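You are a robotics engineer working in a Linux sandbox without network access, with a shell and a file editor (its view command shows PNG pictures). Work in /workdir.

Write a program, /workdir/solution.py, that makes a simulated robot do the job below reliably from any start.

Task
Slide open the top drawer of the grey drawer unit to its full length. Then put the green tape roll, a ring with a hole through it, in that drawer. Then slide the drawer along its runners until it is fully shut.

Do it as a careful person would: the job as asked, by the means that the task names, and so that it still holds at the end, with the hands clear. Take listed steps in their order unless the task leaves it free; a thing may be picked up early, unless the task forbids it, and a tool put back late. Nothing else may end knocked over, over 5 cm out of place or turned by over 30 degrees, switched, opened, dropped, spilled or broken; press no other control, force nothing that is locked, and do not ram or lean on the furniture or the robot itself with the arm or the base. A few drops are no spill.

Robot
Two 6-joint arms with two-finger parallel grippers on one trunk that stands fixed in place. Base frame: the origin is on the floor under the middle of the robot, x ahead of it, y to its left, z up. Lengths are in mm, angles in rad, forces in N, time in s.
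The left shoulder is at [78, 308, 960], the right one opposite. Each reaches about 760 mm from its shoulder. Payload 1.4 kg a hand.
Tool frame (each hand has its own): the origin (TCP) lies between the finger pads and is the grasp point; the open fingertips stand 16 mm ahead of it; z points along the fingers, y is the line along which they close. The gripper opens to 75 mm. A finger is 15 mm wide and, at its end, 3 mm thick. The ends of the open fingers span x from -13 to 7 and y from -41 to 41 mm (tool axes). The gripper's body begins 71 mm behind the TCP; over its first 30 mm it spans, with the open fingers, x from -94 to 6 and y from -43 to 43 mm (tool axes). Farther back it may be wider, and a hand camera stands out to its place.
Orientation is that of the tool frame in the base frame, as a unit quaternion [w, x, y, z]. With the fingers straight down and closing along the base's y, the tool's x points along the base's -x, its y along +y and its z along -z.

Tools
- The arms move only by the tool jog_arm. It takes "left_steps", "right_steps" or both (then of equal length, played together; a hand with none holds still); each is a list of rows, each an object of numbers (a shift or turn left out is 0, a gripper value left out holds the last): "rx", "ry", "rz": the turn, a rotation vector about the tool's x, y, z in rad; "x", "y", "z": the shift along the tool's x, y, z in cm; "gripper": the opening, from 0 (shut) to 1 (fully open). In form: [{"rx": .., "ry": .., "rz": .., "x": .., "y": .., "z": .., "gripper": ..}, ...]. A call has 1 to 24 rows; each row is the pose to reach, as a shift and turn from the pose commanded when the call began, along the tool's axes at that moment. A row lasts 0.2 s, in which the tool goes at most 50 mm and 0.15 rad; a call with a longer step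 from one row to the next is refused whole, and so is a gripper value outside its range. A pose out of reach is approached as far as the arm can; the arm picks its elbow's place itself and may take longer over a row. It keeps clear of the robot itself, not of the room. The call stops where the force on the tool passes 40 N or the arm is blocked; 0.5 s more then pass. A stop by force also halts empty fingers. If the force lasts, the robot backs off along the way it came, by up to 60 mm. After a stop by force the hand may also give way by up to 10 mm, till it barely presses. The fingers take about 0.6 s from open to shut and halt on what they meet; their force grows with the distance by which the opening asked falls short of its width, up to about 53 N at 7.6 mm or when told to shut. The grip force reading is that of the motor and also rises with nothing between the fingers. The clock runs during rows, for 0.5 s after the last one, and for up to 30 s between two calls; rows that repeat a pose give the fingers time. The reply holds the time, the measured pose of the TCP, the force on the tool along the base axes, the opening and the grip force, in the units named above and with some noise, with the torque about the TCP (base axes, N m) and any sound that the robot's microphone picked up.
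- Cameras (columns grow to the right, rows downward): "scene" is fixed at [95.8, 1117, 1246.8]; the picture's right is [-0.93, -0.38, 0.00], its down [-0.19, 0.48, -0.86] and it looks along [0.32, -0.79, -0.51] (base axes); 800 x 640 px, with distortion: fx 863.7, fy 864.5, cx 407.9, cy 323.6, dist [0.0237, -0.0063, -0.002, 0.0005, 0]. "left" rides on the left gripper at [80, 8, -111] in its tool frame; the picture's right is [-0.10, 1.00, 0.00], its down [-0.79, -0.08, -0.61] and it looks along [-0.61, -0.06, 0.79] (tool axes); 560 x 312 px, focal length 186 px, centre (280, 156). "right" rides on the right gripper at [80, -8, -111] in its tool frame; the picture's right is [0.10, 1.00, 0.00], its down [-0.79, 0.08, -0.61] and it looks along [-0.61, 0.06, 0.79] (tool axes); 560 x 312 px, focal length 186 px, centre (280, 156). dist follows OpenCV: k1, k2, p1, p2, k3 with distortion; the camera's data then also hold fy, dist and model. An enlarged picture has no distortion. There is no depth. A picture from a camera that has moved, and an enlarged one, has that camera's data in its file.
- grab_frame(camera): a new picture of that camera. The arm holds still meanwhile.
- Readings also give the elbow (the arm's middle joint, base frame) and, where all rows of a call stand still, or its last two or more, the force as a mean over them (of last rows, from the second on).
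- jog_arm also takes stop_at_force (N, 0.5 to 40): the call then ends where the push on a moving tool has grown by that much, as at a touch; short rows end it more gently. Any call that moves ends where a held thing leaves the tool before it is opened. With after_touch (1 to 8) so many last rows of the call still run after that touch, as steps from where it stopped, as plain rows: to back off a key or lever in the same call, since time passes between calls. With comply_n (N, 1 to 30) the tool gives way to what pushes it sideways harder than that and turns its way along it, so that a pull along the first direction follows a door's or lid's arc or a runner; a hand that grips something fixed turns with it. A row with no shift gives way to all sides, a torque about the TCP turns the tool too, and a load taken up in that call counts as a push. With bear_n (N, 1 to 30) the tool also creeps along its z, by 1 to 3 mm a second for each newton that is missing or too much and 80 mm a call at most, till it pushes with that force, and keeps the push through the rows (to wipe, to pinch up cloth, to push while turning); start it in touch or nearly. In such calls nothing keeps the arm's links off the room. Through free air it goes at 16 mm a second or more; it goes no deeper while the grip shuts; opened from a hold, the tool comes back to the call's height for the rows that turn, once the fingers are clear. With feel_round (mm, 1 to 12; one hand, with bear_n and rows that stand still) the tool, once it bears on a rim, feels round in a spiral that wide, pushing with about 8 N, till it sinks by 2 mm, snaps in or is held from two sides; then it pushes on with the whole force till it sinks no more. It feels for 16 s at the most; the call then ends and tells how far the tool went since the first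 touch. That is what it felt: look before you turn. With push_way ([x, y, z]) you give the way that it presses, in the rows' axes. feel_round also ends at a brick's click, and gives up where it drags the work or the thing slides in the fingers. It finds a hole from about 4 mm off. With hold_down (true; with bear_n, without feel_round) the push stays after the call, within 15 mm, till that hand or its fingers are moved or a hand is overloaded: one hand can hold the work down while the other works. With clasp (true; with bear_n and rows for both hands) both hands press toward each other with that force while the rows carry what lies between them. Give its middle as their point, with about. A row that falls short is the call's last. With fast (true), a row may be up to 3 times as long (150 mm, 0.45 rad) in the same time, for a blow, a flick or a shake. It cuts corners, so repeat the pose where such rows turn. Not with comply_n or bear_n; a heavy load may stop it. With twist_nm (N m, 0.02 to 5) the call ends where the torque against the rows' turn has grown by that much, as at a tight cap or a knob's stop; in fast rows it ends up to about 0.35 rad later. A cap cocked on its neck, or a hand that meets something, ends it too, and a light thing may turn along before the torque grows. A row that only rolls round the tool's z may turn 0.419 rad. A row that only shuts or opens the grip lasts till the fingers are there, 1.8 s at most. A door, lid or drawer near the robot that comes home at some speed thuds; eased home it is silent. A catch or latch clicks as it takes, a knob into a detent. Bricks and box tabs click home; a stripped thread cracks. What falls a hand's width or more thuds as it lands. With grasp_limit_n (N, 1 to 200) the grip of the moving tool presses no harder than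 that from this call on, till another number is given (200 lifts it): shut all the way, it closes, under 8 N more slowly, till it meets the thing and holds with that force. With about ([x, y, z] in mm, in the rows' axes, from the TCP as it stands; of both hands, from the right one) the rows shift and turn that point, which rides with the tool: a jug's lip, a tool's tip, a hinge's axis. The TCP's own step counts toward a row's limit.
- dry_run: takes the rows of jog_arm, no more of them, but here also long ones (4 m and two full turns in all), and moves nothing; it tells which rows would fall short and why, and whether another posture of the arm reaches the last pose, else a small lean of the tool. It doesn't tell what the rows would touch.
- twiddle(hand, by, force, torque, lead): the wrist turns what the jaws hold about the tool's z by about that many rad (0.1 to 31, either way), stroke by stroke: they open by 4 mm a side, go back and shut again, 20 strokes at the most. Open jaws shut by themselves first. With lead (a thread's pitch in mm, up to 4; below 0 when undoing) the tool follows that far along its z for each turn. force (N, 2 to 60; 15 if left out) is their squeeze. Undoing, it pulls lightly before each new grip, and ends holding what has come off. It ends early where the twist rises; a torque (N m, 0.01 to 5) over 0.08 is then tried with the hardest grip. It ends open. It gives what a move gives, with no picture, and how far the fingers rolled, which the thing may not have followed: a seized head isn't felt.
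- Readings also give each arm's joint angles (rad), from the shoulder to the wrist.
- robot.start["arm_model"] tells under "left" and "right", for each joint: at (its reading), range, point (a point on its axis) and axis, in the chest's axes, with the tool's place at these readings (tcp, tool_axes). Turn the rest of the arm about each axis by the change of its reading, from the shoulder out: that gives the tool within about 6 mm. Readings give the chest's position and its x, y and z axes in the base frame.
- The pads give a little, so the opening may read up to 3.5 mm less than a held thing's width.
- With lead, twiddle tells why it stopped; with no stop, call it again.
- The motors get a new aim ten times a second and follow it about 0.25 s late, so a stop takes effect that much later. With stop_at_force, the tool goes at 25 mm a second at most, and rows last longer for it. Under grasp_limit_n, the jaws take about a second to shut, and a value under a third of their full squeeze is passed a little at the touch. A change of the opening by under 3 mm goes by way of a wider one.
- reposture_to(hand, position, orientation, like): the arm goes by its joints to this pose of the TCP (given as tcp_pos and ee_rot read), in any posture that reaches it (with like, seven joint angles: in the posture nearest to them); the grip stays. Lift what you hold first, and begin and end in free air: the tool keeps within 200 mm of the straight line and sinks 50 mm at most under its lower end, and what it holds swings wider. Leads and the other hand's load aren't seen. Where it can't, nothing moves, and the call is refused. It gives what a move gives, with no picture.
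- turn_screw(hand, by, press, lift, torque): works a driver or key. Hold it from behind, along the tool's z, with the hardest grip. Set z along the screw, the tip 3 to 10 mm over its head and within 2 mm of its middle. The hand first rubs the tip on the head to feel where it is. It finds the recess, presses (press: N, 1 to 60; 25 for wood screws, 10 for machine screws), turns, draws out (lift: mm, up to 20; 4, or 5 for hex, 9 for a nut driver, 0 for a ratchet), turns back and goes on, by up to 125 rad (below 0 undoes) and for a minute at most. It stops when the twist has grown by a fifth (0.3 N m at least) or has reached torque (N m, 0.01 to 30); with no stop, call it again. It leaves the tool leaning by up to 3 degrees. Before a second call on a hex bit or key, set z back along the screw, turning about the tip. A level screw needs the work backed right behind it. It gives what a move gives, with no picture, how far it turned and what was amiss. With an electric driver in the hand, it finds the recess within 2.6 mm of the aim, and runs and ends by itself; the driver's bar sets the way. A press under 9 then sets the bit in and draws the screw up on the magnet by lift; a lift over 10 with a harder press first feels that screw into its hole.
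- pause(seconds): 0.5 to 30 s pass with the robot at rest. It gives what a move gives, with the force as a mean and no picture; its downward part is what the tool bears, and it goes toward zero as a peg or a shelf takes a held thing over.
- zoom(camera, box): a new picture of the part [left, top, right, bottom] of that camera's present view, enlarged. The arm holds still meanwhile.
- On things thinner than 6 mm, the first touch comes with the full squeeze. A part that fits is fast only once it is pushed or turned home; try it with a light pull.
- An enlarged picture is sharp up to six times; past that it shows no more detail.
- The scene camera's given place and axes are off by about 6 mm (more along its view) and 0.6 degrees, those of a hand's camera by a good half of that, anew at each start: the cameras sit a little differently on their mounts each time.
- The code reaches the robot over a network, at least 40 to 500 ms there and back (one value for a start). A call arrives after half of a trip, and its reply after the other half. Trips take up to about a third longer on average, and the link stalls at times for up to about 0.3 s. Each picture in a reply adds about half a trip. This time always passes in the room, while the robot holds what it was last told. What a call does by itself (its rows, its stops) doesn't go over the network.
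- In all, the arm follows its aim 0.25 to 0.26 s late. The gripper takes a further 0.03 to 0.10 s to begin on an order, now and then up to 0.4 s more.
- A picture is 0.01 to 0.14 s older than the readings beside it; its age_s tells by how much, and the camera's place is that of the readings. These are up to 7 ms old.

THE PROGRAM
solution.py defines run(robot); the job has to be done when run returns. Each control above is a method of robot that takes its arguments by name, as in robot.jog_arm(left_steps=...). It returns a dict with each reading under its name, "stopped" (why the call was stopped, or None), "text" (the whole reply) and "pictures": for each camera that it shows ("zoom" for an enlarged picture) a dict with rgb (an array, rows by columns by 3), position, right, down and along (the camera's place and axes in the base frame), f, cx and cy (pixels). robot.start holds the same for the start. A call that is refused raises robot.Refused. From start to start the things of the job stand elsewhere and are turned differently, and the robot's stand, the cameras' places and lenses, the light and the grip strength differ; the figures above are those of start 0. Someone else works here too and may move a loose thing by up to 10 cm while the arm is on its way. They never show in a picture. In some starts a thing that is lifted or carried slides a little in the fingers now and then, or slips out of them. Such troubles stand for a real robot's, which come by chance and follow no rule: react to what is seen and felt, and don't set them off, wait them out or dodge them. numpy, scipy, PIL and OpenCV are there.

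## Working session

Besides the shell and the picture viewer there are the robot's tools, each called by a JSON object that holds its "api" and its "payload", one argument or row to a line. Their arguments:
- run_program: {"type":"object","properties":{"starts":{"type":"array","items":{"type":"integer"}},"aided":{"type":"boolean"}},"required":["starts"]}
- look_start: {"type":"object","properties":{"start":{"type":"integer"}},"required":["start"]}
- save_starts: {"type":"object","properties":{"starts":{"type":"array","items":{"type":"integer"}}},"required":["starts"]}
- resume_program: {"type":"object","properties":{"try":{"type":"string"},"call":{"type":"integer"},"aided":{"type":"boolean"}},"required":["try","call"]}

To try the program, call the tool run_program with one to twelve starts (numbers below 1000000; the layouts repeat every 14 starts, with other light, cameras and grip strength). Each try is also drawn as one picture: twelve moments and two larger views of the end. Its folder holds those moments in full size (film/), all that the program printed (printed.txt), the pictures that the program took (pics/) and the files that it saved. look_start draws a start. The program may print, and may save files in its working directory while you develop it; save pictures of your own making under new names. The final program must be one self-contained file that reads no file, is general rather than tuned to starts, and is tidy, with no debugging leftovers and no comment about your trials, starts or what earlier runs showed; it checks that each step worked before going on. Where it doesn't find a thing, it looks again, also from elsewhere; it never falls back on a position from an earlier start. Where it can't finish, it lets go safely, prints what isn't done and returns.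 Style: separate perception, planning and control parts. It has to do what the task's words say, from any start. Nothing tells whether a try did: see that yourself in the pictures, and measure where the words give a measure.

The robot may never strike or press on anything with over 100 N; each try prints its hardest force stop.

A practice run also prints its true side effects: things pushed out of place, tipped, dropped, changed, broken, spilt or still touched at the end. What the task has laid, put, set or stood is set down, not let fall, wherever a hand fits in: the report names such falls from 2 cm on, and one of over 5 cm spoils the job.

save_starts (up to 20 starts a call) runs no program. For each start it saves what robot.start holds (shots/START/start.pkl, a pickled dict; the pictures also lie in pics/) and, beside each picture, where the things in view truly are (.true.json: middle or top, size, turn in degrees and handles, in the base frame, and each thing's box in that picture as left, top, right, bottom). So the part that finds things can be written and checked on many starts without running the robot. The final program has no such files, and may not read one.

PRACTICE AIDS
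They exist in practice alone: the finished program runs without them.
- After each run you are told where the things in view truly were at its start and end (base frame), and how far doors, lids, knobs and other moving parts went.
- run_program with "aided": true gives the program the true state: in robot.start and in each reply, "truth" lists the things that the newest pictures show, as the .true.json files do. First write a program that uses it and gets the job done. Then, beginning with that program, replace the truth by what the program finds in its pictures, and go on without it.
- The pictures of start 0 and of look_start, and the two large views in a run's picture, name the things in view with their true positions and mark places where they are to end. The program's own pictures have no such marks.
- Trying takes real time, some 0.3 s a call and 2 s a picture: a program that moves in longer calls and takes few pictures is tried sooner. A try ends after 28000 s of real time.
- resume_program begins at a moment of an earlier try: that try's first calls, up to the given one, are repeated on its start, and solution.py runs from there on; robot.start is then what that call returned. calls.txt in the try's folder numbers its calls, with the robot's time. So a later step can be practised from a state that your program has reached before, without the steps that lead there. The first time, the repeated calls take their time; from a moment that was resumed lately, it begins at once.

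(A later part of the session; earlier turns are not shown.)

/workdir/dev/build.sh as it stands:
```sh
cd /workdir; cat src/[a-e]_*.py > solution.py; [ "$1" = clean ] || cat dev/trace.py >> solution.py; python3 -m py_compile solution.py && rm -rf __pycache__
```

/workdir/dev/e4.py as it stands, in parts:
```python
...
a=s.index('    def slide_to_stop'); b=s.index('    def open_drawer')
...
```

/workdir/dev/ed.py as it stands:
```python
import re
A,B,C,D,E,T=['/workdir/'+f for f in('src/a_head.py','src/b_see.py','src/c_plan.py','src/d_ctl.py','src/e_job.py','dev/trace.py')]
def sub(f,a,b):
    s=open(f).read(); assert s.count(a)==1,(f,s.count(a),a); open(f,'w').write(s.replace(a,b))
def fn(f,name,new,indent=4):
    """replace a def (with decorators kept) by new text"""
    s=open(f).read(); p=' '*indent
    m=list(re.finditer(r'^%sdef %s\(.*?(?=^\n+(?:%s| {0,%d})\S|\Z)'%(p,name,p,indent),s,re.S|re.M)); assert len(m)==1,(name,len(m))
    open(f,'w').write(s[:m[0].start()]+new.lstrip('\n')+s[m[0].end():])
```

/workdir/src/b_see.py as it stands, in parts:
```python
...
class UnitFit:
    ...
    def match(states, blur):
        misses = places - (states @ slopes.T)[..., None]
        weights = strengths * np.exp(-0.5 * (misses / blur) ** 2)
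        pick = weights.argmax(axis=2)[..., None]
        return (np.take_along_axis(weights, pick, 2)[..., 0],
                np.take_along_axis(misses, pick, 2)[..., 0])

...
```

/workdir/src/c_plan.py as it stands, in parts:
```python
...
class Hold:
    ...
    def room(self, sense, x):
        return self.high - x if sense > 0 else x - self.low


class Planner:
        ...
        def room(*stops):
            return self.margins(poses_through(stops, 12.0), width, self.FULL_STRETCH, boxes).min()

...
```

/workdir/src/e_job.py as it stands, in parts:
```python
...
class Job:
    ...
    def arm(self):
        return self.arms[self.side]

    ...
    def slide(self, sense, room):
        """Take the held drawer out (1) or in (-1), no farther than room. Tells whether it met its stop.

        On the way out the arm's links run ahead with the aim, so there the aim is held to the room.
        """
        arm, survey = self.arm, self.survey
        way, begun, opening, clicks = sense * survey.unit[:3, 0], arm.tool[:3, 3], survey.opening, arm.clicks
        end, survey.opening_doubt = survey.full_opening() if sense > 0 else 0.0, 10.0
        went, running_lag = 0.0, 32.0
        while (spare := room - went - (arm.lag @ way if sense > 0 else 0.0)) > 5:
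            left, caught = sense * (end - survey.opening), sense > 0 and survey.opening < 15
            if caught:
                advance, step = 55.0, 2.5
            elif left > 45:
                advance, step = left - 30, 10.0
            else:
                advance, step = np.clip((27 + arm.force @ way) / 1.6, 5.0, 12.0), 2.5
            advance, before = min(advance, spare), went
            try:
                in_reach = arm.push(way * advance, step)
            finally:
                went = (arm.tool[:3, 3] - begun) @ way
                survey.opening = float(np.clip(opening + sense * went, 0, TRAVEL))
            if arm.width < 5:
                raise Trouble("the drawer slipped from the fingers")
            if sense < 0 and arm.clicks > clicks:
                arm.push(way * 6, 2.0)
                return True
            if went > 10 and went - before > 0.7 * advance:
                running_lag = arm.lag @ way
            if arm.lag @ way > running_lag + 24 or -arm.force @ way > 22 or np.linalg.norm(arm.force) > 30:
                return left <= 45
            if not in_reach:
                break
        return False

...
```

{"api": "resume_program", "payload": {
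  "try": "019_start58",
  "call": 96,
  "aided": true
}}

```text
start 58: the program ran to its end; ended at 153 s after 1 calls; force stops 0; side effects: drawer unit drawer3 is still touched; picture: runs/022_start58/film.png
truly, at the start (base frame, mm): top drawer unit drawer middle [611.0, 400.0, 503.0], slid to 0.0 (shut 0.0, open 455.0); insulating tape middle [639.0, 550.0, 609.0], turned -12.0 degrees; pliers middle [123.0, 580.0, 758.0], turned 15.0 degrees; test key middle [232.0, 720.0, 769.0], slid to -0.0 (shut 0.0, open 2.0); parts scale middle [-43.0, 431.0, 759.0], turned -45.0 degrees; pencil middle [286.0, 746.0, 754.0], turned -37.0 degrees; cell tester middle [197.0, 728.0, 759.0], turned -45.0 degrees; tester contact middle [166.0, 736.0, 763.0], slid to -0.0 (shut 0.0, open 3.0); pen pot middle [374.0, 785.0, 799.0], turned -45.0 degrees
truly, at the end (base frame, mm): top drawer unit drawer middle [386.0, 174.0, 503.0], slid to 318.3 (shut 0.0, open 455.0); insulating tape middle [539.0, 217.0, 500.0], turned -15.0 degrees; top drawer unit drawer inside top [429.0, 217.0, 490.0], turned -45.0 degrees; mini screwdriver middle [305.0, 201.0, 494.0], turned -45.0 degrees; mini screwdriver middle [333.0, 229.0, 494.0], turned -42.0 degrees; insulating tape middle [408.0, 281.0, 500.0], turned -45.0 degrees; usb stick middle [394.0, 69.0, 495.0], turned -25.0 degrees; block battery middle [457.0, 118.0, 515.0], turned -45.0 degrees; parts scale middle [-43.0, 431.0, 759.0], turned -45.0 degrees; pliers middle [123.0, 580.0, 758.0], turned 15.0 degrees; middle drawer unit drawer middle [608.0, 397.0, 348.0], slid to 0.0 (shut 0.0, open 455.0)
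truly, parts that move: top drawer unit drawer slides from 0 (shut) to 455 (open) mm: 0 at the start, 0 to 414.4 on the way, 318.3 at the end; test key slides from 0 (shut) to 2 (open) mm: -0 at the start, -0 to -0 on the way, -0 at the end; tester contact slides from 0 (shut) to 3 (open) mm: -0 at the start, -0 to -0 on the way, -0 at the end; middle drawer unit drawer slides from 0 (shut) to 455 (open) mm: 0 at the start, 0 to 0 on the way, 0 at the end
[0.232, 1.536, 0.0, 2.318, -0.6, 1.339, 1.038]
115 moved [-99.4   1.   -0.2] lag [-15.6  -1.    0.2] F [4.6 4.5 0.9] 11.9
```

```bash
cd /workdir; python3 - <<'E'
import glob,re
import numpy as np
for f in sorted(glob.glob('runs/01[3-9]_*/trace.txt')):
    L=open(f).read().split('\n'); blocks=[]
    for i,l in enumerate(L):
        if l.startswith('>> slide 1 '):
            rows=[]
            for m in L[i+1:]:
                g=re.match(r'\d+ t\d+ \w (\d+) \[(.*?)\] lag \[(.*?)\] \[.*?\] F \[(.*?)\] w ([\d.]+)',m)
                if not g or float(g[5])>35: break
                rows.append((float(g[2].split()[0]),float(g[3].split()[0]),np.linalg.norm([float(v) for v in g[4].split()])))
            blocks.append(rows)
    if not blocks: continue
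    r=blocks[-1][:-1][-7:]
    print(f[5:16],' '.join('%+.0f/%.0f/%.0f'%(b[0]-a[0],b[1],b[2]) for a,b in zip(r,r[1:])))
E
```

```text
013_start0/ +4/16/8 +1/27/10 +1/38/15 +1/49/20 +1/60/23
013_start11 +13/13/8 +4/21/14 +1/31/21 +1/42/25 +1/53/30 +2/63/34
013_start12 +11/32/13 +12/32/13 +12/32/14 +1/43/15 +1/54/16 +0/66/17
013_start2/ +1/23/15 +1/34/24 +1/44/24 +2/55/29 +1/65/33
013_start6/ +11/12/10 +1/23/12 +2/33/13 +1/43/17 +2/54/19 +2/64/20
013_start7/ +11/34/8 +12/34/8 +10/36/10 +8/40/10 +1/50/12 +1/61/15
014_start2/ +8/12/8 +1/23/8 +2/33/10 +1/43/13 +1/52/15 +1/60/16
014_start7/ +11/22/5 +11/23/7 +10/25/7 +1/37/8 +1/48/9 +1/58/10
015_start1/ +8/9/10 +11/10/4 +8/13/16 +1/24/11 +1/34/13 +1/43/14
015_start10 +5/14/8 +9/17/9 +2/27/8 +1/38/10 +1/49/13 +1/57/13
015_start13 +1/26/16 +1/34/17 +1/42/20 +1/50/22 +1/56/24 +1/62/27
015_start4/ +2/18/9 +1/29/12 +1/38/16 +1/47/20 +1/54/23 +1/61/25
015_start5/ +12/8/5 +11/9/7 +2/19/10 +1/29/14 +1/38/19
015_start8/ +1/20/9 +1/31/13 +1/40/16 +1/49/22 +0/56/25 +0/62/27
016_start16 +9/14/8 +6/21/9 +2/31/14 +1/40/17
016_start17 +1/20/9 +1/31/10 +1/41/12 +1/49/13 +1/57/14
016_start18 +1/22/9 +1/32/13 +1/41/15 +1/50/18 +1/57/19
016_start23 +12/26/7 +11/26/6 +13/25/5 +3/34/7 +1/45/7 +0/57/8
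017_start28 +5/16/9 +1/27/13 +1/37/16 +1/46/19 +1/53/20 +0/60/22
017_start29 +7/12/6 +9/15/9 +1/26/10 +2/35/16 +1/44/17
017_start32 +1/21/10 +1/32/12 +1/41/16 +1/50/17 +1/58/22
017_start33 +6/12/7 +11/13/5 +12/14/8 +3/22/8 +2/32/15 +1/42/12
017_start34 +1/24/13 +1/34/16 +1/43/25 +1/50/25 +1/58/28
017_start35 +11/25/5 +12/26/5 +12/26/5 +8/29/7 +2/40/9 +0/51/8
017_start36 +5/15/7 +11/16/6 +2/26/11 +1/36/15 +1/46/16
017_start38 +9/11/7 +2/21/10 +1/31/14 +1/40/17
017_start39 +3/16/11 +13/15/6 +11/16/7 +4/24/14 +1/35/10 +1/45/15
017_start40 +10/29/5 +12/29/5 +10/31/4 +6/38/7 +1/49/8 +1/60/8
017_start41 +10/11/6 +10/13/9 +1/24/12 +1/34/15 +1/43/19
018_start42 +10/12/7 +12/12/8 +11/13/10 +1/24/17 +1/34/20 +1/42/20
018_start44 +10/12/6 +12/12/10 +11/13/10 +1/23/18 +1/31/24 +1/37/28
018_start45 +7/14/6 +12/14/6 +2/24/8 +1/35/11 +1/45/12
018_start48 +7/18/7 +2/28/10 +1/38/10 +1/47/12 +1/55/14 +1/62/14
018_start49 +11/30/6 +13/29/5 +9/32/5 +7/37/6 +1/48/9 +1/58/9
018_start51 +11/31/4 +11/32/4 +10/34/6 +1/45/7 +1/56/8 +0/68/10
019_start34 +7/18/9 +2/28/11 +1/37/11 +1/46/14 +1/53/15 +1/60/16
019_start45 +7/18/8 +1/28/13 +1/39/20 +1/48/24 +1/55/26 +1/62/31
019_start49 +12/28/5 +10/30/5 +10/33/6 +1/44/8 +1/55/9 +1/65/11
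019_start58 +12/11/8 +13/10/8 +4/18/14 +2/27/21 +1/34/27 +1/40/31
019_start65 +10/32/5 +13/31/5 +11/32/5 +7/37/6 +1/48/8 +0/60/10
019_start68 +11/26/5 +10/28/4 +9/32/9 +1/42/8 +1/54/9 +1/65/11
```

```bash
cd /workdir/dev; python3 - <<'E'
from ed import *
sub(E,"""            elif left > 45:
                advance, step = left - 30, 10.0
""","""            elif left > 45 and went > 8:
                advance, step = left - 30, 10.0
""")
sub(E,"""            if arm.lag @ way > running_lag + 24 or -arm.force @ way > 22 or np.linalg.norm(arm.force) > 30:
                return left <= 45
""","""            stalled = arm.lag @ way > running_lag + (15 if sense > 0 and left <= 45 else 24)
            if stalled or -arm.force @ way > 22 or np.linalg.norm(arm.force) > 30:
                return left <= 45
""")
sub(E,"""        On the way out the arm's links run ahead with the aim, so there the aim is held to the room.
""","""        It starts and ends in small steps, felt one by one. On the way out the arm's links run ahead
        with the aim, so there the aim is held to the room.
""")
E
cd ..; sh dev/build.sh
```

```text
(no output)
```

{"api": "run_program", "payload": {
  "starts": [58,72,86,63,54,56,59,62],
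  "aided": true
}}

```text
start 58: the program ran to its end; ended at 212 s after 151 calls; force stops 0; side effects: none; picture: runs/023_start58/film.png
truly, at the start (base frame, mm): top drawer unit drawer middle [611.0, 400.0, 503.0], slid to 0.0 (shut 0.0, open 455.0); insulating tape middle [639.0, 550.0, 609.0], turned -12.0 degrees; pliers middle [123.0, 580.0, 758.0], turned 15.0 degrees; test key middle [232.0, 720.0, 769.0], slid to -0.0 (shut 0.0, open 2.0); parts scale middle [-43.0, 431.0, 759.0], turned -45.0 degrees; pencil middle [286.0, 746.0, 754.0], turned -37.0 degrees; cell tester middle [197.0, 728.0, 759.0], turned -45.0 degrees; tester contact middle [166.0, 736.0, 763.0], slid to -0.0 (shut 0.0, open 3.0); pen pot middle [374.0, 785.0, 799.0], turned -45.0 degrees
truly, at the end (base frame, mm): top drawer unit drawer middle [611.0, 399.0, 503.0], slid to 0.3 (shut 0.0, open 455.0); insulating tape middle [763.0, 444.0, 500.0], turned -15.0 degrees; pliers middle [123.0, 580.0, 758.0], turned 15.0 degrees; test key middle [232.0, 720.0, 769.0], slid to -0.0 (shut 0.0, open 2.0); parts scale middle [-43.0, 431.0, 759.0], turned -45.0 degrees; pencil middle [286.0, 746.0, 754.0], turned -37.0 degrees; cell tester middle [197.0, 728.0, 759.0], turned -45.0 degrees; tester contact middle [166.0, 736.0, 763.0], slid to -0.0 (shut 0.0, open 3.0); pen pot middle [374.0, 785.0, 799.0], turned -45.0 degrees
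truly, parts that move: top drawer unit drawer slides from 0 (shut) to 455 (open) mm: 0 at the start, 0 to 414.5 on the way, 0.3 at the end; test key slides from 0 (shut) to 2 (open) mm: -0 at the start, -0 to -0 on the way, -0 at the end; tester contact slides from 0 (shut) to 3 (open) mm: -0 at the start, -0 to -0 on the way, -0 at the end; middle drawer unit drawer slides from 0 (shut) to 455 (open) mm: 0 at the start, 0 to 0 on the way, 0 at the end
Done: find the drawer unit
  the robot's column stops the drawer about 408 of 455 mm out
Done: open the top drawer fully
Done: put the green tape roll in the drawer
Done: shut the drawer

start 72: the program ran to its end; ended at 219 s after 152 calls; force stops 0; side effects: none; picture: runs/023_start72/film.png
truly, at the start (base frame, mm): top drawer unit drawer middle [611.0, 399.0, 503.0], slid to 0.0 (shut 0.0, open 455.0); insulating tape middle [639.0, 550.0, 609.0], turned -12.0 degrees; pliers middle [123.0, 580.0, 758.0], turned 15.0 degrees; parts scale middle [-42.0, 431.0, 759.0], turned -45.0 degrees; cell tester middle [197.0, 728.0, 759.0], turned -45.0 degrees; pencil middle [286.0, 746.0, 754.0], turned -37.0 degrees; pen pot middle [375.0, 785.0, 799.0], turned -45.0 degrees
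truly, at the end (base frame, mm): top drawer unit drawer middle [611.0, 399.0, 503.0], slid to 0.2 (shut 0.0, open 455.0); pliers middle [123.0, 580.0, 758.0], turned 15.0 degrees; parts scale middle [-42.0, 431.0, 759.0], turned -45.0 degrees; cell tester middle [197.0, 728.0, 759.0], turned -45.0 degrees; pencil middle [286.0, 746.0, 754.0], turned -37.0 degrees; pen pot middle [375.0, 785.0, 799.0], turned -45.0 degrees
truly, parts that move: top drawer unit drawer slides from 0 (shut) to 455 (open) mm: 0 at the start, 0 to 414.5 on the way, 0.2 at the end; middle drawer unit drawer slides from 0 (shut) to 455 (open) mm: 0 at the start, 0 to 0 on the way, 0 at the end
Done: find the drawer unit
  the robot's column stops the drawer about 410 of 455 mm out
Done: open the top drawer fully
  the roll is not where it was seen
Done: put the green tape roll in the drawer
Done: shut the drawer

start 86: the program ran to its end; ended at 236 s after 168 calls; force stops 0; side effects: none; picture: runs/023_start86/film.png
truly, at the start (base frame, mm): top drawer unit drawer middle [611.0, 399.0, 503.0], slid to 0.0 (shut 0.0, open 455.0); insulating tape middle [639.0, 550.0, 609.0], turned -12.0 degrees; pliers middle [123.0, 580.0, 758.0], turned 15.0 degrees; parts scale middle [-42.0, 431.0, 759.0], turned -45.0 degrees; test key middle [232.0, 720.0, 769.0], slid to -0.0 (shut 0.0, open 2.0); cell tester middle [197.0, 728.0, 759.0], turned -45.0 degrees; pencil middle [286.0, 746.0, 754.0], turned -37.0 degrees; pen pot middle [375.0, 785.0, 799.0], turned -45.0 degrees
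truly, at the end (base frame, mm): top drawer unit drawer middle [611.0, 399.0, 503.0], slid to 0.0 (shut 0.0, open 455.0); pliers middle [123.0, 580.0, 758.0], turned 15.0 degrees; parts scale middle [-42.0, 431.0, 759.0], turned -45.0 degrees; test key middle [232.0, 720.0, 769.0], slid to -0.0 (shut 0.0, open 2.0); cell tester middle [197.0, 728.0, 759.0], turned -45.0 degrees; pencil middle [286.0, 746.0, 754.0], turned -37.0 degrees; pen pot middle [375.0, 785.0, 799.0], turned -45.0 degrees
truly, parts that move: top drawer unit drawer slides from 0 (shut) to 455 (open) mm: 0 at the start, 0 to 414.5 on the way, 0 at the end; test key slides from 0 (shut) to 2 (open) mm: -0 at the start, -0 to -0 on the way, -0 at the end; middle drawer unit drawer slides from 0 (shut) to 455 (open) mm: 0 at the start, 0 to 0 on the way, 0 at the end
Done: find the drawer unit
  the robot's column stops the drawer about 412 of 455 mm out
Done: open the top drawer fully
Done: put the green tape roll in the drawer
Done: shut the drawer

start 63: the program ran to its end; ended at 244 s after 159 calls; force stops 0; side effects: none; picture: runs/023_start63/film.png
truly, at the start (base frame, mm): top drawer unit drawer middle [765.0, -50.0, 503.0], slid to 0.0 (shut 0.0, open 455.0); insulating tape middle [707.0, -76.0, 609.0], turned -124.0 degrees; parts scale middle [325.0, 435.0, 759.0], turned -90.0 degrees; pliers middle [547.0, 423.0, 758.0], turned -30.0 degrees
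truly, at the end (base frame, mm): top drawer unit drawer middle [765.0, -50.0, 503.0], slid to 0.0 (shut 0.0, open 455.0); parts scale middle [325.0, 435.0, 759.0], turned -90.0 degrees; pliers middle [547.0, 423.0, 758.0], turned -30.0 degrees
truly, parts that move: top drawer unit drawer slides from 0 (shut) to 455 (open) mm: 0 at the start, 0 to 433 on the way, 0 at the end; middle drawer unit drawer slides from 0 (shut) to 455 (open) mm: 0 at the start, 0 to 0 on the way, 0 at the end
Done: find the drawer unit
  the robot's column stops the drawer about 435 of 455 mm out
Done: open the top drawer fully
Done: put the green tape roll in the drawer
Done: shut the drawer

start 54: the program ran to its end; ended at 275 s after 168 calls; force stops 0; side effects: none; picture: runs/023_start54/film.png
truly, at the start (base frame, mm): top drawer unit drawer middle [815.0, -100.0, 503.0], slid to 0.0 (shut 0.0, open 455.0); insulating tape middle [708.0, -76.0, 609.0], turned 62.0 degrees; parts scale middle [375.0, 385.0, 759.0], turned -90.0 degrees; pliers middle [597.0, 373.0, 758.0], turned -30.0 degrees
truly, at the end (base frame, mm): top drawer unit drawer middle [814.0, -100.0, 503.0], slid to 0.2 (shut 0.0, open 455.0); insulating tape middle [1003.0, -148.0, 500.0], turned 48.0 degrees; parts scale middle [375.0, 385.0, 759.0], turned -90.0 degrees; pliers middle [597.0, 373.0, 758.0], turned -30.0 degrees
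truly, parts that move: top drawer unit drawer slides from 0 (shut) to 455 (open) mm: 0 at the start, 0 to 455 on the way, 0.2 at the end; middle drawer unit drawer slides from 0 (shut) to 455 (open) mm: 0 at the start, 0 to 0 on the way, 0 at the end
Done: find the drawer unit
Done: open the top drawer fully
Done: put the green tape roll in the drawer
Done: shut the drawer

start 56: the program ran to its end; ended at 217 s after 141 calls; force stops 0; side effects: none; picture: runs/023_start56/film.png
truly, at the start (base frame, mm): top drawer unit drawer middle [647.0, 435.0, 503.0], slid to 0.0 (shut 0.0, open 455.0); insulating tape middle [507.0, 539.0, 609.0], turned -120.0 degrees; pliers middle [158.0, 615.0, 758.0], turned 15.0 degrees; parts scale middle [-7.0, 467.0, 759.0], turned -45.0 degrees; test key middle [267.0, 755.0, 769.0], slid to -0.0 (shut 0.0, open 2.0); cell tester middle [232.0, 763.0, 759.0], turned -45.0 degrees
truly, at the end (base frame, mm): top drawer unit drawer middle [647.0, 435.0, 503.0], slid to 0.0 (shut 0.0, open 455.0); insulating tape middle [681.0, 603.0, 500.0], turned -120.0 degrees; pliers middle [158.0, 615.0, 758.0], turned 15.0 degrees; parts scale middle [-7.0, 467.0, 759.0], turned -45.0 degrees; test key middle [267.0, 755.0, 769.0], slid to -0.0 (shut 0.0, open 2.0); cell tester middle [232.0, 763.0, 759.0], turned -45.0 degrees
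truly, parts that move: top drawer unit drawer slides from 0 (shut) to 455 (open) mm: 0 at the start, 0 to 455 on the way, 0 at the end; test key slides from 0 (shut) to 2 (open) mm: -0 at the start, -0 to -0 on the way, -0 at the end; middle drawer unit drawer slides from 0 (shut) to 455 (open) mm: 0 at the start, 0 to 0 on the way, 0 at the end
Done: find the drawer unit
Done: open the top drawer fully
Done: put the green tape roll in the drawer
Done: shut the drawer

start 59: the program ran to its end; ended at 191 s after 123 calls; force stops 0; side effects: none; picture: runs/023_start59/film.png
truly, at the start (base frame, mm): top drawer unit drawer middle [611.0, 470.0, 503.0], slid to 0.0 (shut 0.0, open 455.0); insulating tape middle [463.0, 451.0, 609.0], turned -106.0 degrees; pliers middle [123.0, 651.0, 758.0], turned 15.0 degrees; parts scale middle [-43.0, 502.0, 759.0], turned -45.0 degrees
truly, at the end (base frame, mm): top drawer unit drawer middle [611.0, 470.0, 503.0], slid to 0.0 (shut 0.0, open 455.0); insulating tape middle [723.0, 507.0, 500.0], turned -106.0 degrees; pliers middle [123.0, 651.0, 758.0], turned 15.0 degrees; pencil middle [286.0, 817.0, 754.0], turned -37.0 degrees; parts scale middle [-43.0, 502.0, 759.0], turned -45.0 degrees; pen pot middle [374.0, 856.0, 799.0], turned -45.0 degrees
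truly, parts that move: top drawer unit drawer slides from 0 (shut) to 455 (open) mm: 0 at the start, 0 to 434.5 on the way, 0 at the end; middle drawer unit drawer slides from 0 (shut) to 455 (open) mm: 0 at the start, 0 to 0 on the way, 0 at the end
Done: find the drawer unit
  the robot's column stops the drawer about 438 of 455 mm out
Done: open the top drawer fully
Done: put the green tape roll in the drawer
Done: shut the drawer

start 62: the program ran to its end; ended at 196 s after 132 calls; force stops 0; side effects: none; picture: runs/023_start62/film.png
truly, at the start (base frame, mm): top drawer unit drawer middle [611.0, 470.0, 503.0], slid to 0.0 (shut 0.0, open 455.0); insulating tape middle [670.0, 414.0, 609.0], turned 161.0 degrees; pliers middle [123.0, 650.0, 758.0], turned 15.0 degrees; parts scale middle [-42.0, 502.0, 759.0], turned -45.0 degrees; test key middle [232.0, 791.0, 769.0], slid to -0.0 (shut 0.0, open 2.0); parts scale tare button middle [-64.0, 402.0, 769.0], slid to -0.0 (shut 0.0, open 2.0); pencil middle [286.0, 817.0, 754.0], turned -37.0 degrees
truly, at the end (base frame, mm): top drawer unit drawer middle [611.0, 470.0, 503.0], slid to 0.3 (shut 0.0, open 455.0); insulating tape middle [692.0, 604.0, 500.0], turned 162.0 degrees; pliers middle [123.0, 650.0, 758.0], turned 15.0 degrees; parts scale middle [-42.0, 502.0, 759.0], turned -45.0 degrees; test key middle [232.0, 791.0, 769.0], slid to -0.0 (shut 0.0, open 2.0); parts scale tare button middle [-64.0, 402.0, 769.0], slid to -0.0 (shut 0.0, open 2.0)
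truly, parts that move: top drawer unit drawer slides from 0 (shut) to 455 (open) mm: 0 at the start, 0 to 434.5 on the way, 0.3 at the end; test key slides from 0 (shut) to 2 (open) mm: -0 at the start, -0 to -0 on the way, -0 at the end; parts scale tare button slides from 0 (shut) to 2 (open) mm: -0 at the start, -0 to -0 on the way, -0 at the end; middle drawer unit drawer slides from 0 (shut) to 455 (open) mm: 0 at the start, 0 to 0 on the way, 0 at the end
Done: find the drawer unit
  the robot's column stops the drawer about 427 of 455 mm out
Done: open the top drawer fully
Done: put the green tape roll in the drawer
Done: shut the drawer
```

```bash
cd /workdir; sh dev/build.sh clean; wc -l solution.py; tail -5 solution.py; grep -nE "open\(|pickle|truth|import " solution.py
```

```text
1476 solution.py
            print(f"Not done: {name}")


def run(robot):
    Job(robot).run()
9:import itertools
10:import re
11:from collections import Counter
12:from dataclasses import dataclass
14:import cv2
15:import numpy as np
16:from scipy import ndimage
17:from scipy.optimize import least_squares
18:from scipy.spatial.transform import Rotation
```

{"api": "run_program", "payload": {
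  "starts": [140,141,142,143,144,145,146,147,148,149,150,151]
}}

```text
start 140: the program ran to its end; ended at 238 s after 149 calls; force stops 0; side effects: none; picture: runs/024_start140/film.png
truly, at the start (base frame, mm): top drawer unit drawer middle [647.0, 435.0, 503.0], slid to 0.0 (shut 0.0, open 455.0); insulating tape middle [508.0, 539.0, 609.0], turned -120.0 degrees; pliers middle [158.0, 615.0, 758.0], turned 15.0 degrees; parts scale middle [-7.0, 467.0, 759.0], turned -45.0 degrees; test key middle [267.0, 755.0, 769.0], slid to -0.0 (shut 0.0, open 2.0); cell tester middle [233.0, 763.0, 759.0], turned -45.0 degrees; pencil middle [322.0, 781.0, 754.0], turned -37.0 degrees
truly, at the end (base frame, mm): top drawer unit drawer middle [647.0, 435.0, 503.0], slid to 0.0 (shut 0.0, open 455.0); insulating tape middle [691.0, 596.0, 500.0], turned -120.0 degrees; pliers middle [158.0, 615.0, 758.0], turned 15.0 degrees; parts scale middle [-7.0, 467.0, 759.0], turned -45.0 degrees; test key middle [267.0, 755.0, 769.0], slid to -0.0 (shut 0.0, open 2.0); cell tester middle [233.0, 763.0, 759.0], turned -45.0 degrees; pencil middle [322.0, 781.0, 754.0], turned -37.0 degrees
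truly, parts that move: top drawer unit drawer slides from 0 (shut) to 455 (open) mm: 0 at the start, 0 to 455 on the way, 0 at the end; test key slides from 0 (shut) to 2 (open) mm: -0 at the start, -0 to -0 on the way, -0 at the end; middle drawer unit drawer slides from 0 (shut) to 455 (open) mm: 0 at the start, 0 to 0 on the way, 0 at the end
Done: find the drawer unit
Done: open the top drawer fully
Done: put the green tape roll in the drawer
Done: shut the drawer

start 141: the program ran to its end; ended at 240 s after 147 calls; force stops 0; side effects: none; picture: runs/024_start141/film.png
truly, at the start (base frame, mm): top drawer unit drawer middle [647.0, 435.0, 503.0], slid to 0.0 (shut 0.0, open 455.0); insulating tape middle [622.0, 450.0, 609.0], turned 59.0 degrees; pliers middle [158.0, 615.0, 758.0], turned 15.0 degrees; parts scale middle [-7.0, 467.0, 759.0], turned -45.0 degrees; pencil middle [321.0, 781.0, 754.0], turned -37.0 degrees
truly, at the end (base frame, mm): top drawer unit drawer middle [647.0, 435.0, 503.0], slid to 0.0 (shut 0.0, open 455.0); insulating tape middle [813.0, 485.0, 500.0], turned 62.0 degrees; pliers middle [158.0, 615.0, 758.0], turned 15.0 degrees; parts scale middle [-7.0, 467.0, 759.0], turned -45.0 degrees; cell tester middle [232.0, 763.0, 759.0], turned -45.0 degrees; pencil middle [321.0, 781.0, 754.0], turned -37.0 degrees
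truly, parts that move: top drawer unit drawer slides from 0 (shut) to 455 (open) mm: 0 at the start, 0 to 455 on the way, 0 at the end; middle drawer unit drawer slides from 0 (shut) to 455 (open) mm: 0 at the start, 0 to 0 on the way, 0 at the end
Done: find the drawer unit
Done: open the top drawer fully
Done: put the green tape roll in the drawer
Done: shut the drawer

start 142: the program ran to its end; ended at 220 s after 140 calls; force stops 0; side effects: none; picture: runs/024_start142/film.png
truly, at the start (base frame, mm): top drawer unit drawer middle [611.0, 400.0, 503.0], slid to 0.0 (shut 0.0, open 455.0); insulating tape middle [639.0, 550.0, 609.0], turned -12.0 degrees; test key middle [232.0, 720.0, 769.0], slid to -0.0 (shut 0.0, open 2.0); pencil middle [286.0, 746.0, 754.0], turned -37.0 degrees; cell tester middle [197.0, 728.0, 759.0], turned -45.0 degrees; pen pot middle [374.0, 785.0, 799.0], turned -45.0 degrees; parts scale middle [-43.0, 431.0, 759.0], turned -45.0 degrees; small cube middle [28.0, 714.0, 770.0], turned -42.0 degrees; small cube middle [-43.0, 672.0, 770.0], turned -59.0 degrees
truly, at the end (base frame, mm): top drawer unit drawer middle [611.0, 400.0, 503.0], slid to 0.0 (shut 0.0, open 455.0); insulating tape middle [768.0, 445.0, 500.0], turned -20.0 degrees; test key middle [232.0, 720.0, 769.0], slid to -0.0 (shut 0.0, open 2.0); pencil middle [286.0, 746.0, 754.0], turned -37.0 degrees; cell tester middle [197.0, 728.0, 759.0], turned -45.0 degrees; pen pot middle [374.0, 785.0, 799.0], turned -45.0 degrees; parts scale middle [-43.0, 431.0, 759.0], turned -45.0 degrees; small cube middle [28.0, 714.0, 770.0], turned -42.0 degrees; small cube middle [-43.0, 672.0, 770.0], turned -59.0 degrees
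truly, parts that move: top drawer unit drawer slides from 0 (shut) to 455 (open) mm: 0 at the start, 0 to 414.5 on the way, 0 at the end; test key slides from 0 (shut) to 2 (open) mm: -0 at the start, -0 to -0 on the way, -0 at the end; middle drawer unit drawer slides from 0 (shut) to 455 (open) mm: 0 at the start, 0 to 0 on the way, 0 at the end
Done: find the drawer unit
  the robot's column stops the drawer about 408 of 455 mm out
Done: open the top drawer fully
Done: put the green tape roll in the drawer
Done: shut the drawer

start 143: the program ran to its end; ended at 200 s after 123 calls; force stops 0; side effects: none; picture: runs/024_start143/film.png
truly, at the start (base frame, mm): top drawer unit drawer middle [611.0, 470.0, 503.0], slid to 0.0 (shut 0.0, open 455.0); insulating tape middle [463.0, 450.0, 609.0], turned -106.0 degrees; parts scale middle [-42.0, 502.0, 759.0], turned -45.0 degrees
truly, at the end (base frame, mm): top drawer unit drawer middle [611.0, 470.0, 503.0], slid to 0.0 (shut 0.0, open 455.0); insulating tape middle [717.0, 508.0, 500.0], turned -109.0 degrees; parts scale middle [-42.0, 502.0, 759.0], turned -45.0 degrees
truly, parts that move: top drawer unit drawer slides from 0 (shut) to 455 (open) mm: 0 at the start, 0 to 434.5 on the way, 0 at the end; middle drawer unit drawer slides from 0 (shut) to 455 (open) mm: 0 at the start, 0 to 0 on the way, 0 at the end
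Done: find the drawer unit
  the robot's column stops the drawer about 438 of 455 mm out
Done: open the top drawer fully
Done: put the green tape roll in the drawer
Done: shut the drawer

start 144: the program ran to its end; ended at 211 s after 147 calls; force stops 0; side effects: none; picture: runs/024_start144/film.png
truly, at the start (base frame, mm): top drawer unit drawer middle [647.0, 435.0, 503.0], slid to 0.0 (shut 0.0, open 455.0); insulating tape middle [549.0, 534.0, 609.0], turned -94.0 degrees; pliers middle [158.0, 615.0, 758.0], turned 15.0 degrees; parts scale middle [-7.0, 467.0, 759.0], turned -45.0 degrees
truly, at the end (base frame, mm): top drawer unit drawer middle [647.0, 435.0, 503.0], slid to 0.0 (shut 0.0, open 455.0); insulating tape middle [692.0, 597.0, 500.0], turned -95.0 degrees; pliers middle [158.0, 615.0, 758.0], turned 15.0 degrees; parts scale middle [-7.0, 467.0, 759.0], turned -45.0 degrees
truly, parts that move: top drawer unit drawer slides from 0 (shut) to 455 (open) mm: 0 at the start, 0 to 455 on the way, 0 at the end; middle drawer unit drawer slides from 0 (shut) to 455 (open) mm: 0 at the start, 0 to 0 on the way, 0 at the end
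Done: find the drawer unit
Done: open the top drawer fully
Done: put the green tape roll in the drawer
Done: shut the drawer

start 145: the program ran to its end; ended at 275 s after 151 calls; force stops 0; side effects: none; picture: runs/024_start145/film.png
truly, at the start (base frame, mm): top drawer unit drawer middle [647.0, 435.0, 503.0], slid to 0.0 (shut 0.0, open 455.0); insulating tape middle [575.0, 506.0, 609.0], turned 61.0 degrees; pliers middle [158.0, 615.0, 758.0], turned 15.0 degrees; test key middle [267.0, 755.0, 769.0], slid to -0.0 (shut 0.0, open 2.0); cell tester middle [232.0, 763.0, 759.0], turned -45.0 degrees; pencil middle [321.0, 781.0, 754.0], turned -37.0 degrees; parts scale middle [-7.0, 467.0, 759.0], turned -45.0 degrees; pen pot middle [410.0, 820.0, 799.0], turned -45.0 degrees; bench sponge middle [233.0, 969.0, 766.0]
truly, at the end (base frame, mm): top drawer unit drawer middle [647.0, 435.0, 503.0], slid to -0.0 (shut 0.0, open 455.0); insulating tape middle [710.0, 580.0, 500.0], turned 60.0 degrees; pliers middle [158.0, 615.0, 758.0], turned 15.0 degrees; test key middle [267.0, 755.0, 769.0], slid to -0.0 (shut 0.0, open 2.0); cell tester middle [232.0, 763.0, 759.0], turned -45.0 degrees; pencil middle [321.0, 781.0, 754.0], turned -37.0 degrees; parts scale middle [-7.0, 467.0, 759.0], turned -45.0 degrees; pen pot middle [410.0, 820.0, 799.0], turned -45.0 degrees; bench sponge middle [233.0, 969.0, 766.0]
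truly, parts that move: top drawer unit drawer slides from 0 (shut) to 455 (open) mm: 0 at the start, 0 to 455 on the way, -0 at the end; test key slides from 0 (shut) to 2 (open) mm: -0 at the start, -0 to -0 on the way, -0 at the end; middle drawer unit drawer slides from 0 (shut) to 455 (open) mm: 0 at the start, 0 to 0 on the way, 0 at the end
Done: find the drawer unit
Done: open the top drawer fully
Done: put the green tape roll in the drawer
Done: shut the drawer

start 146: the program ran to its end; ended at 224 s after 130 calls; force stops 0; side effects: none; picture: runs/024_start146/film.png
truly, at the start (base frame, mm): top drawer unit drawer middle [611.0, 470.0, 503.0], slid to 0.0 (shut 0.0, open 455.0); insulating tape middle [670.0, 414.0, 609.0], turned 161.0 degrees; pliers middle [123.0, 650.0, 758.0], turned 15.0 degrees; parts scale middle [-42.0, 502.0, 759.0], turned -45.0 degrees
truly, at the end (base frame, mm): top drawer unit drawer middle [611.0, 470.0, 503.0], slid to -0.0 (shut 0.0, open 455.0); insulating tape middle [684.0, 598.0, 500.0], turned 161.0 degrees; pliers middle [123.0, 650.0, 758.0], turned 15.0 degrees; parts scale middle [-42.0, 502.0, 759.0], turned -45.0 degrees
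truly, parts that move: top drawer unit drawer slides from 0 (shut) to 455 (open) mm: 0 at the start, 0 to 434.5 on the way, -0 at the end; middle drawer unit drawer slides from 0 (shut) to 455 (open) mm: 0 at the start, 0 to 0 on the way, 0 at the end
Done: find the drawer unit
  the robot's column stops the drawer about 428 of 455 mm out
Done: open the top drawer fully
Done: put the green tape roll in the drawer
Done: shut the drawer

start 147: the program ran to its end; ended at 246 s after 164 calls; force stops 0; side effects: none; picture: runs/024_start147/film.png
truly, at the start (base frame, mm): top drawer unit drawer middle [765.0, -50.0, 503.0], slid to 0.0 (shut 0.0, open 455.0); insulating tape middle [707.0, -76.0, 609.0], turned -124.0 degrees; parts scale middle [325.0, 435.0, 759.0], turned -90.0 degrees; pliers middle [547.0, 423.0, 758.0], turned -30.0 degrees
truly, at the end (base frame, mm): top drawer unit drawer middle [765.0, -50.0, 503.0], slid to -0.0 (shut 0.0, open 455.0); parts scale middle [325.0, 435.0, 759.0], turned -90.0 degrees; pliers middle [547.0, 423.0, 758.0], turned -30.0 degrees
truly, parts that move: top drawer unit drawer slides from 0 (shut) to 455 (open) mm: 0 at the start, 0 to 433 on the way, -0 at the end; middle drawer unit drawer slides from 0 (shut) to 455 (open) mm: 0 at the start, 0 to 0 on the way, 0 at the end
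Done: find the drawer unit
  the robot's column stops the drawer about 432 of 455 mm out
Done: open the top drawer fully
Done: put the green tape roll in the drawer
Done: shut the drawer

start 148: the program ran to its end; ended at 258 s after 150 calls; force stops 0; side effects: none; picture: runs/024_start148/film.png
truly, at the start (base frame, mm): top drawer unit drawer middle [647.0, 435.0, 503.0], slid to 0.0 (shut 0.0, open 455.0); insulating tape middle [531.0, 535.0, 609.0], turned 87.0 degrees; pliers middle [158.0, 615.0, 758.0], turned 15.0 degrees; parts scale middle [-7.0, 467.0, 759.0], turned -45.0 degrees; test key middle [267.0, 755.0, 769.0], slid to -0.0 (shut 0.0, open 2.0); cell tester middle [233.0, 763.0, 759.0], turned -45.0 degrees; pencil middle [322.0, 781.0, 754.0], turned -37.0 degrees; pen pot middle [410.0, 820.0, 799.0], turned -45.0 degrees
truly, at the end (base frame, mm): top drawer unit drawer middle [647.0, 435.0, 503.0], slid to 0.0 (shut 0.0, open 455.0); insulating tape middle [792.0, 502.0, 500.0], turned 86.0 degrees; pliers middle [158.0, 615.0, 758.0], turned 15.0 degrees; parts scale middle [-7.0, 467.0, 759.0], turned -45.0 degrees; test key middle [267.0, 755.0, 769.0], slid to -0.0 (shut 0.0, open 2.0); cell tester middle [233.0, 763.0, 759.0], turned -45.0 degrees; pencil middle [322.0, 781.0, 754.0], turned -37.0 degrees; pen pot middle [410.0, 820.0, 799.0], turned -45.0 degrees
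truly, parts that move: top drawer unit drawer slides from 0 (shut) to 455 (open) mm: 0 at the start, 0 to 455 on the way, 0 at the end; test key slides from 0 (shut) to 2 (open) mm: -0 at the start, -0 to -0 on the way, -0 at the end; middle drawer unit drawer slides from 0 (shut) to 455 (open) mm: 0 at the start, 0 to 0 on the way, 0 at the end
Done: find the drawer unit
Done: open the top drawer fully
Done: put the green tape roll in the drawer
Done: shut the drawer

start 149: the program ran to its end; ended at 248 s after 164 calls; force stops 0; side effects: none; picture: runs/024_start149/film.png
truly, at the start (base frame, mm): top drawer unit drawer middle [815.0, -100.0, 503.0], slid to 0.0 (shut 0.0, open 455.0); insulating tape middle [702.0, -43.0, 609.0], turned -52.0 degrees; parts scale tare button middle [289.0, 330.0, 769.0], slid to -0.0 (shut 0.0, open 2.0); parts scale middle [375.0, 385.0, 759.0], turned -90.0 degrees; pliers middle [597.0, 373.0, 758.0], turned -30.0 degrees
truly, at the end (base frame, mm): top drawer unit drawer middle [815.0, -100.0, 503.0], slid to 0.2 (shut 0.0, open 455.0); insulating tape middle [1012.0, -149.0, 500.0], turned -66.0 degrees; parts scale tare button middle [289.0, 330.0, 769.0], slid to -0.0 (shut 0.0, open 2.0); parts scale middle [375.0, 385.0, 759.0], turned -90.0 degrees; pliers middle [597.0, 373.0, 758.0], turned -30.0 degrees
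truly, parts that move: top drawer unit drawer slides from 0 (shut) to 455 (open) mm: 0 at the start, 0 to 455 on the way, 0.2 at the end; parts scale tare button slides from 0 (shut) to 2 (open) mm: -0 at the start, -0 to -0 on the way, -0 at the end; middle drawer unit drawer slides from 0 (shut) to 455 (open) mm: 0 at the start, 0 to 0 on the way, 0 at the end
Done: find the drawer unit
Done: open the top drawer fully
Done: put the green tape roll in the drawer
Done: shut the drawer

start 150: the program ran to its end; ended at 212 s after 149 calls; force stops 0; side effects: none; picture: runs/024_start150/film.png
truly, at the start (base frame, mm): top drawer unit drawer middle [647.0, 435.0, 503.0], slid to 0.0 (shut 0.0, open 455.0); insulating tape middle [662.0, 417.0, 609.0], turned 89.0 degrees; pliers middle [158.0, 615.0, 758.0], turned 15.0 degrees; parts scale middle [-7.0, 467.0, 759.0], turned -45.0 degrees; pencil middle [321.0, 781.0, 754.0], turned -37.0 degrees
truly, at the end (base frame, mm): top drawer unit drawer middle [647.0, 435.0, 503.0], slid to 0.0 (shut 0.0, open 455.0); insulating tape middle [831.0, 495.0, 500.0], turned 88.0 degrees; pliers middle [158.0, 615.0, 758.0], turned 15.0 degrees; parts scale middle [-7.0, 467.0, 759.0], turned -45.0 degrees; cell tester middle [232.0, 763.0, 759.0], turned -45.0 degrees; pencil middle [321.0, 781.0, 754.0], turned -37.0 degrees
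truly, parts that move: top drawer unit drawer slides from 0 (shut) to 455 (open) mm: 0 at the start, 0 to 455 on the way, 0 at the end; middle drawer unit drawer slides from 0 (shut) to 455 (open) mm: 0 at the start, 0 to 0 on the way, 0 at the end
Done: find the drawer unit
Done: open the top drawer fully
Done: put the green tape roll in the drawer
Done: shut the drawer

start 151: the program ran to its end; ended at 219 s after 147 calls; force stops 0; side effects: none; picture: runs/024_start151/film.png
truly, at the start (base frame, mm): top drawer unit drawer middle [647.0, 435.0, 503.0], slid to 0.0 (shut 0.0, open 455.0); insulating tape middle [695.0, 386.0, 609.0], turned -132.0 degrees; parts scale middle [-7.0, 467.0, 759.0], turned -45.0 degrees; pencil middle [321.0, 781.0, 754.0], turned -37.0 degrees; pen pot middle [410.0, 820.0, 799.0], turned -45.0 degrees
truly, at the end (base frame, mm): top drawer unit drawer middle [647.0, 435.0, 503.0], slid to -0.0 (shut 0.0, open 455.0); insulating tape middle [820.0, 519.0, 500.0], turned -114.0 degrees; pliers middle [158.0, 615.0, 758.0], turned 15.0 degrees; parts scale middle [-7.0, 467.0, 759.0], turned -45.0 degrees; cell tester middle [232.0, 763.0, 759.0], turned -45.0 degrees; pencil middle [321.0, 781.0, 754.0], turned -37.0 degrees; pen pot middle [410.0, 820.0, 799.0], turned -45.0 degrees
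truly, parts that move: top drawer unit drawer slides from 0 (shut) to 455 (open) mm: 0 at the start, 0 to 455 on the way, -0 at the end; middle drawer unit drawer slides from 0 (shut) to 455 (open) mm: 0 at the start, 0 to 0 on the way, 0 at the end
Done: find the drawer unit
Done: open the top drawer fully
Done: put the green tape roll in the drawer
Done: shut the drawer
```

View /workdir/runs/024_start147/film.png

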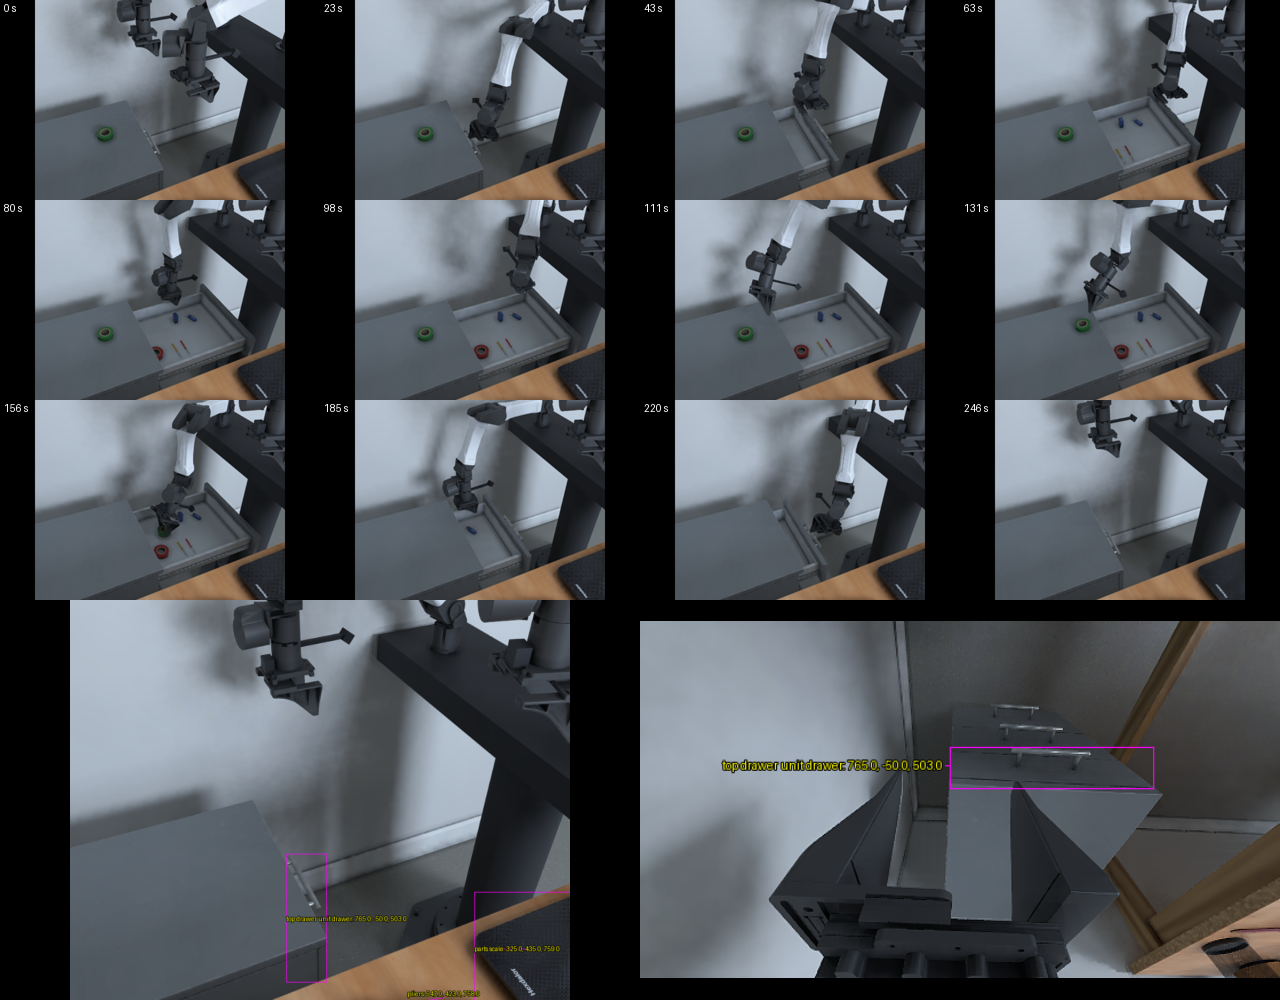

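```bash
cd /workdir; ls runs/024_start147/pics | grep png | tr '\n' ' '
```

```text
000_left.png 000_right.png 000_scene.png 001_zoom.png 002_zoom.png 007_zoom.png 011_zoom.png 031_zoom.png 034_zoom.png 049_zoom.png 074_zoom.png 079_zoom.png 080_zoom.png 086_zoom.png 087_zoom.png 094_zoom.png 105_zoom.png 110_zoom.png 111_zoom.png 113_zoom.png 115_zoom.png 120_zoom.png 122_zoom.png 123_zoom.png 130_zoom.png 135_zoom.png 152_zoom.png 156_zoom.png 169_zoom.png 173_zoom.png 192_zoom.png 
```

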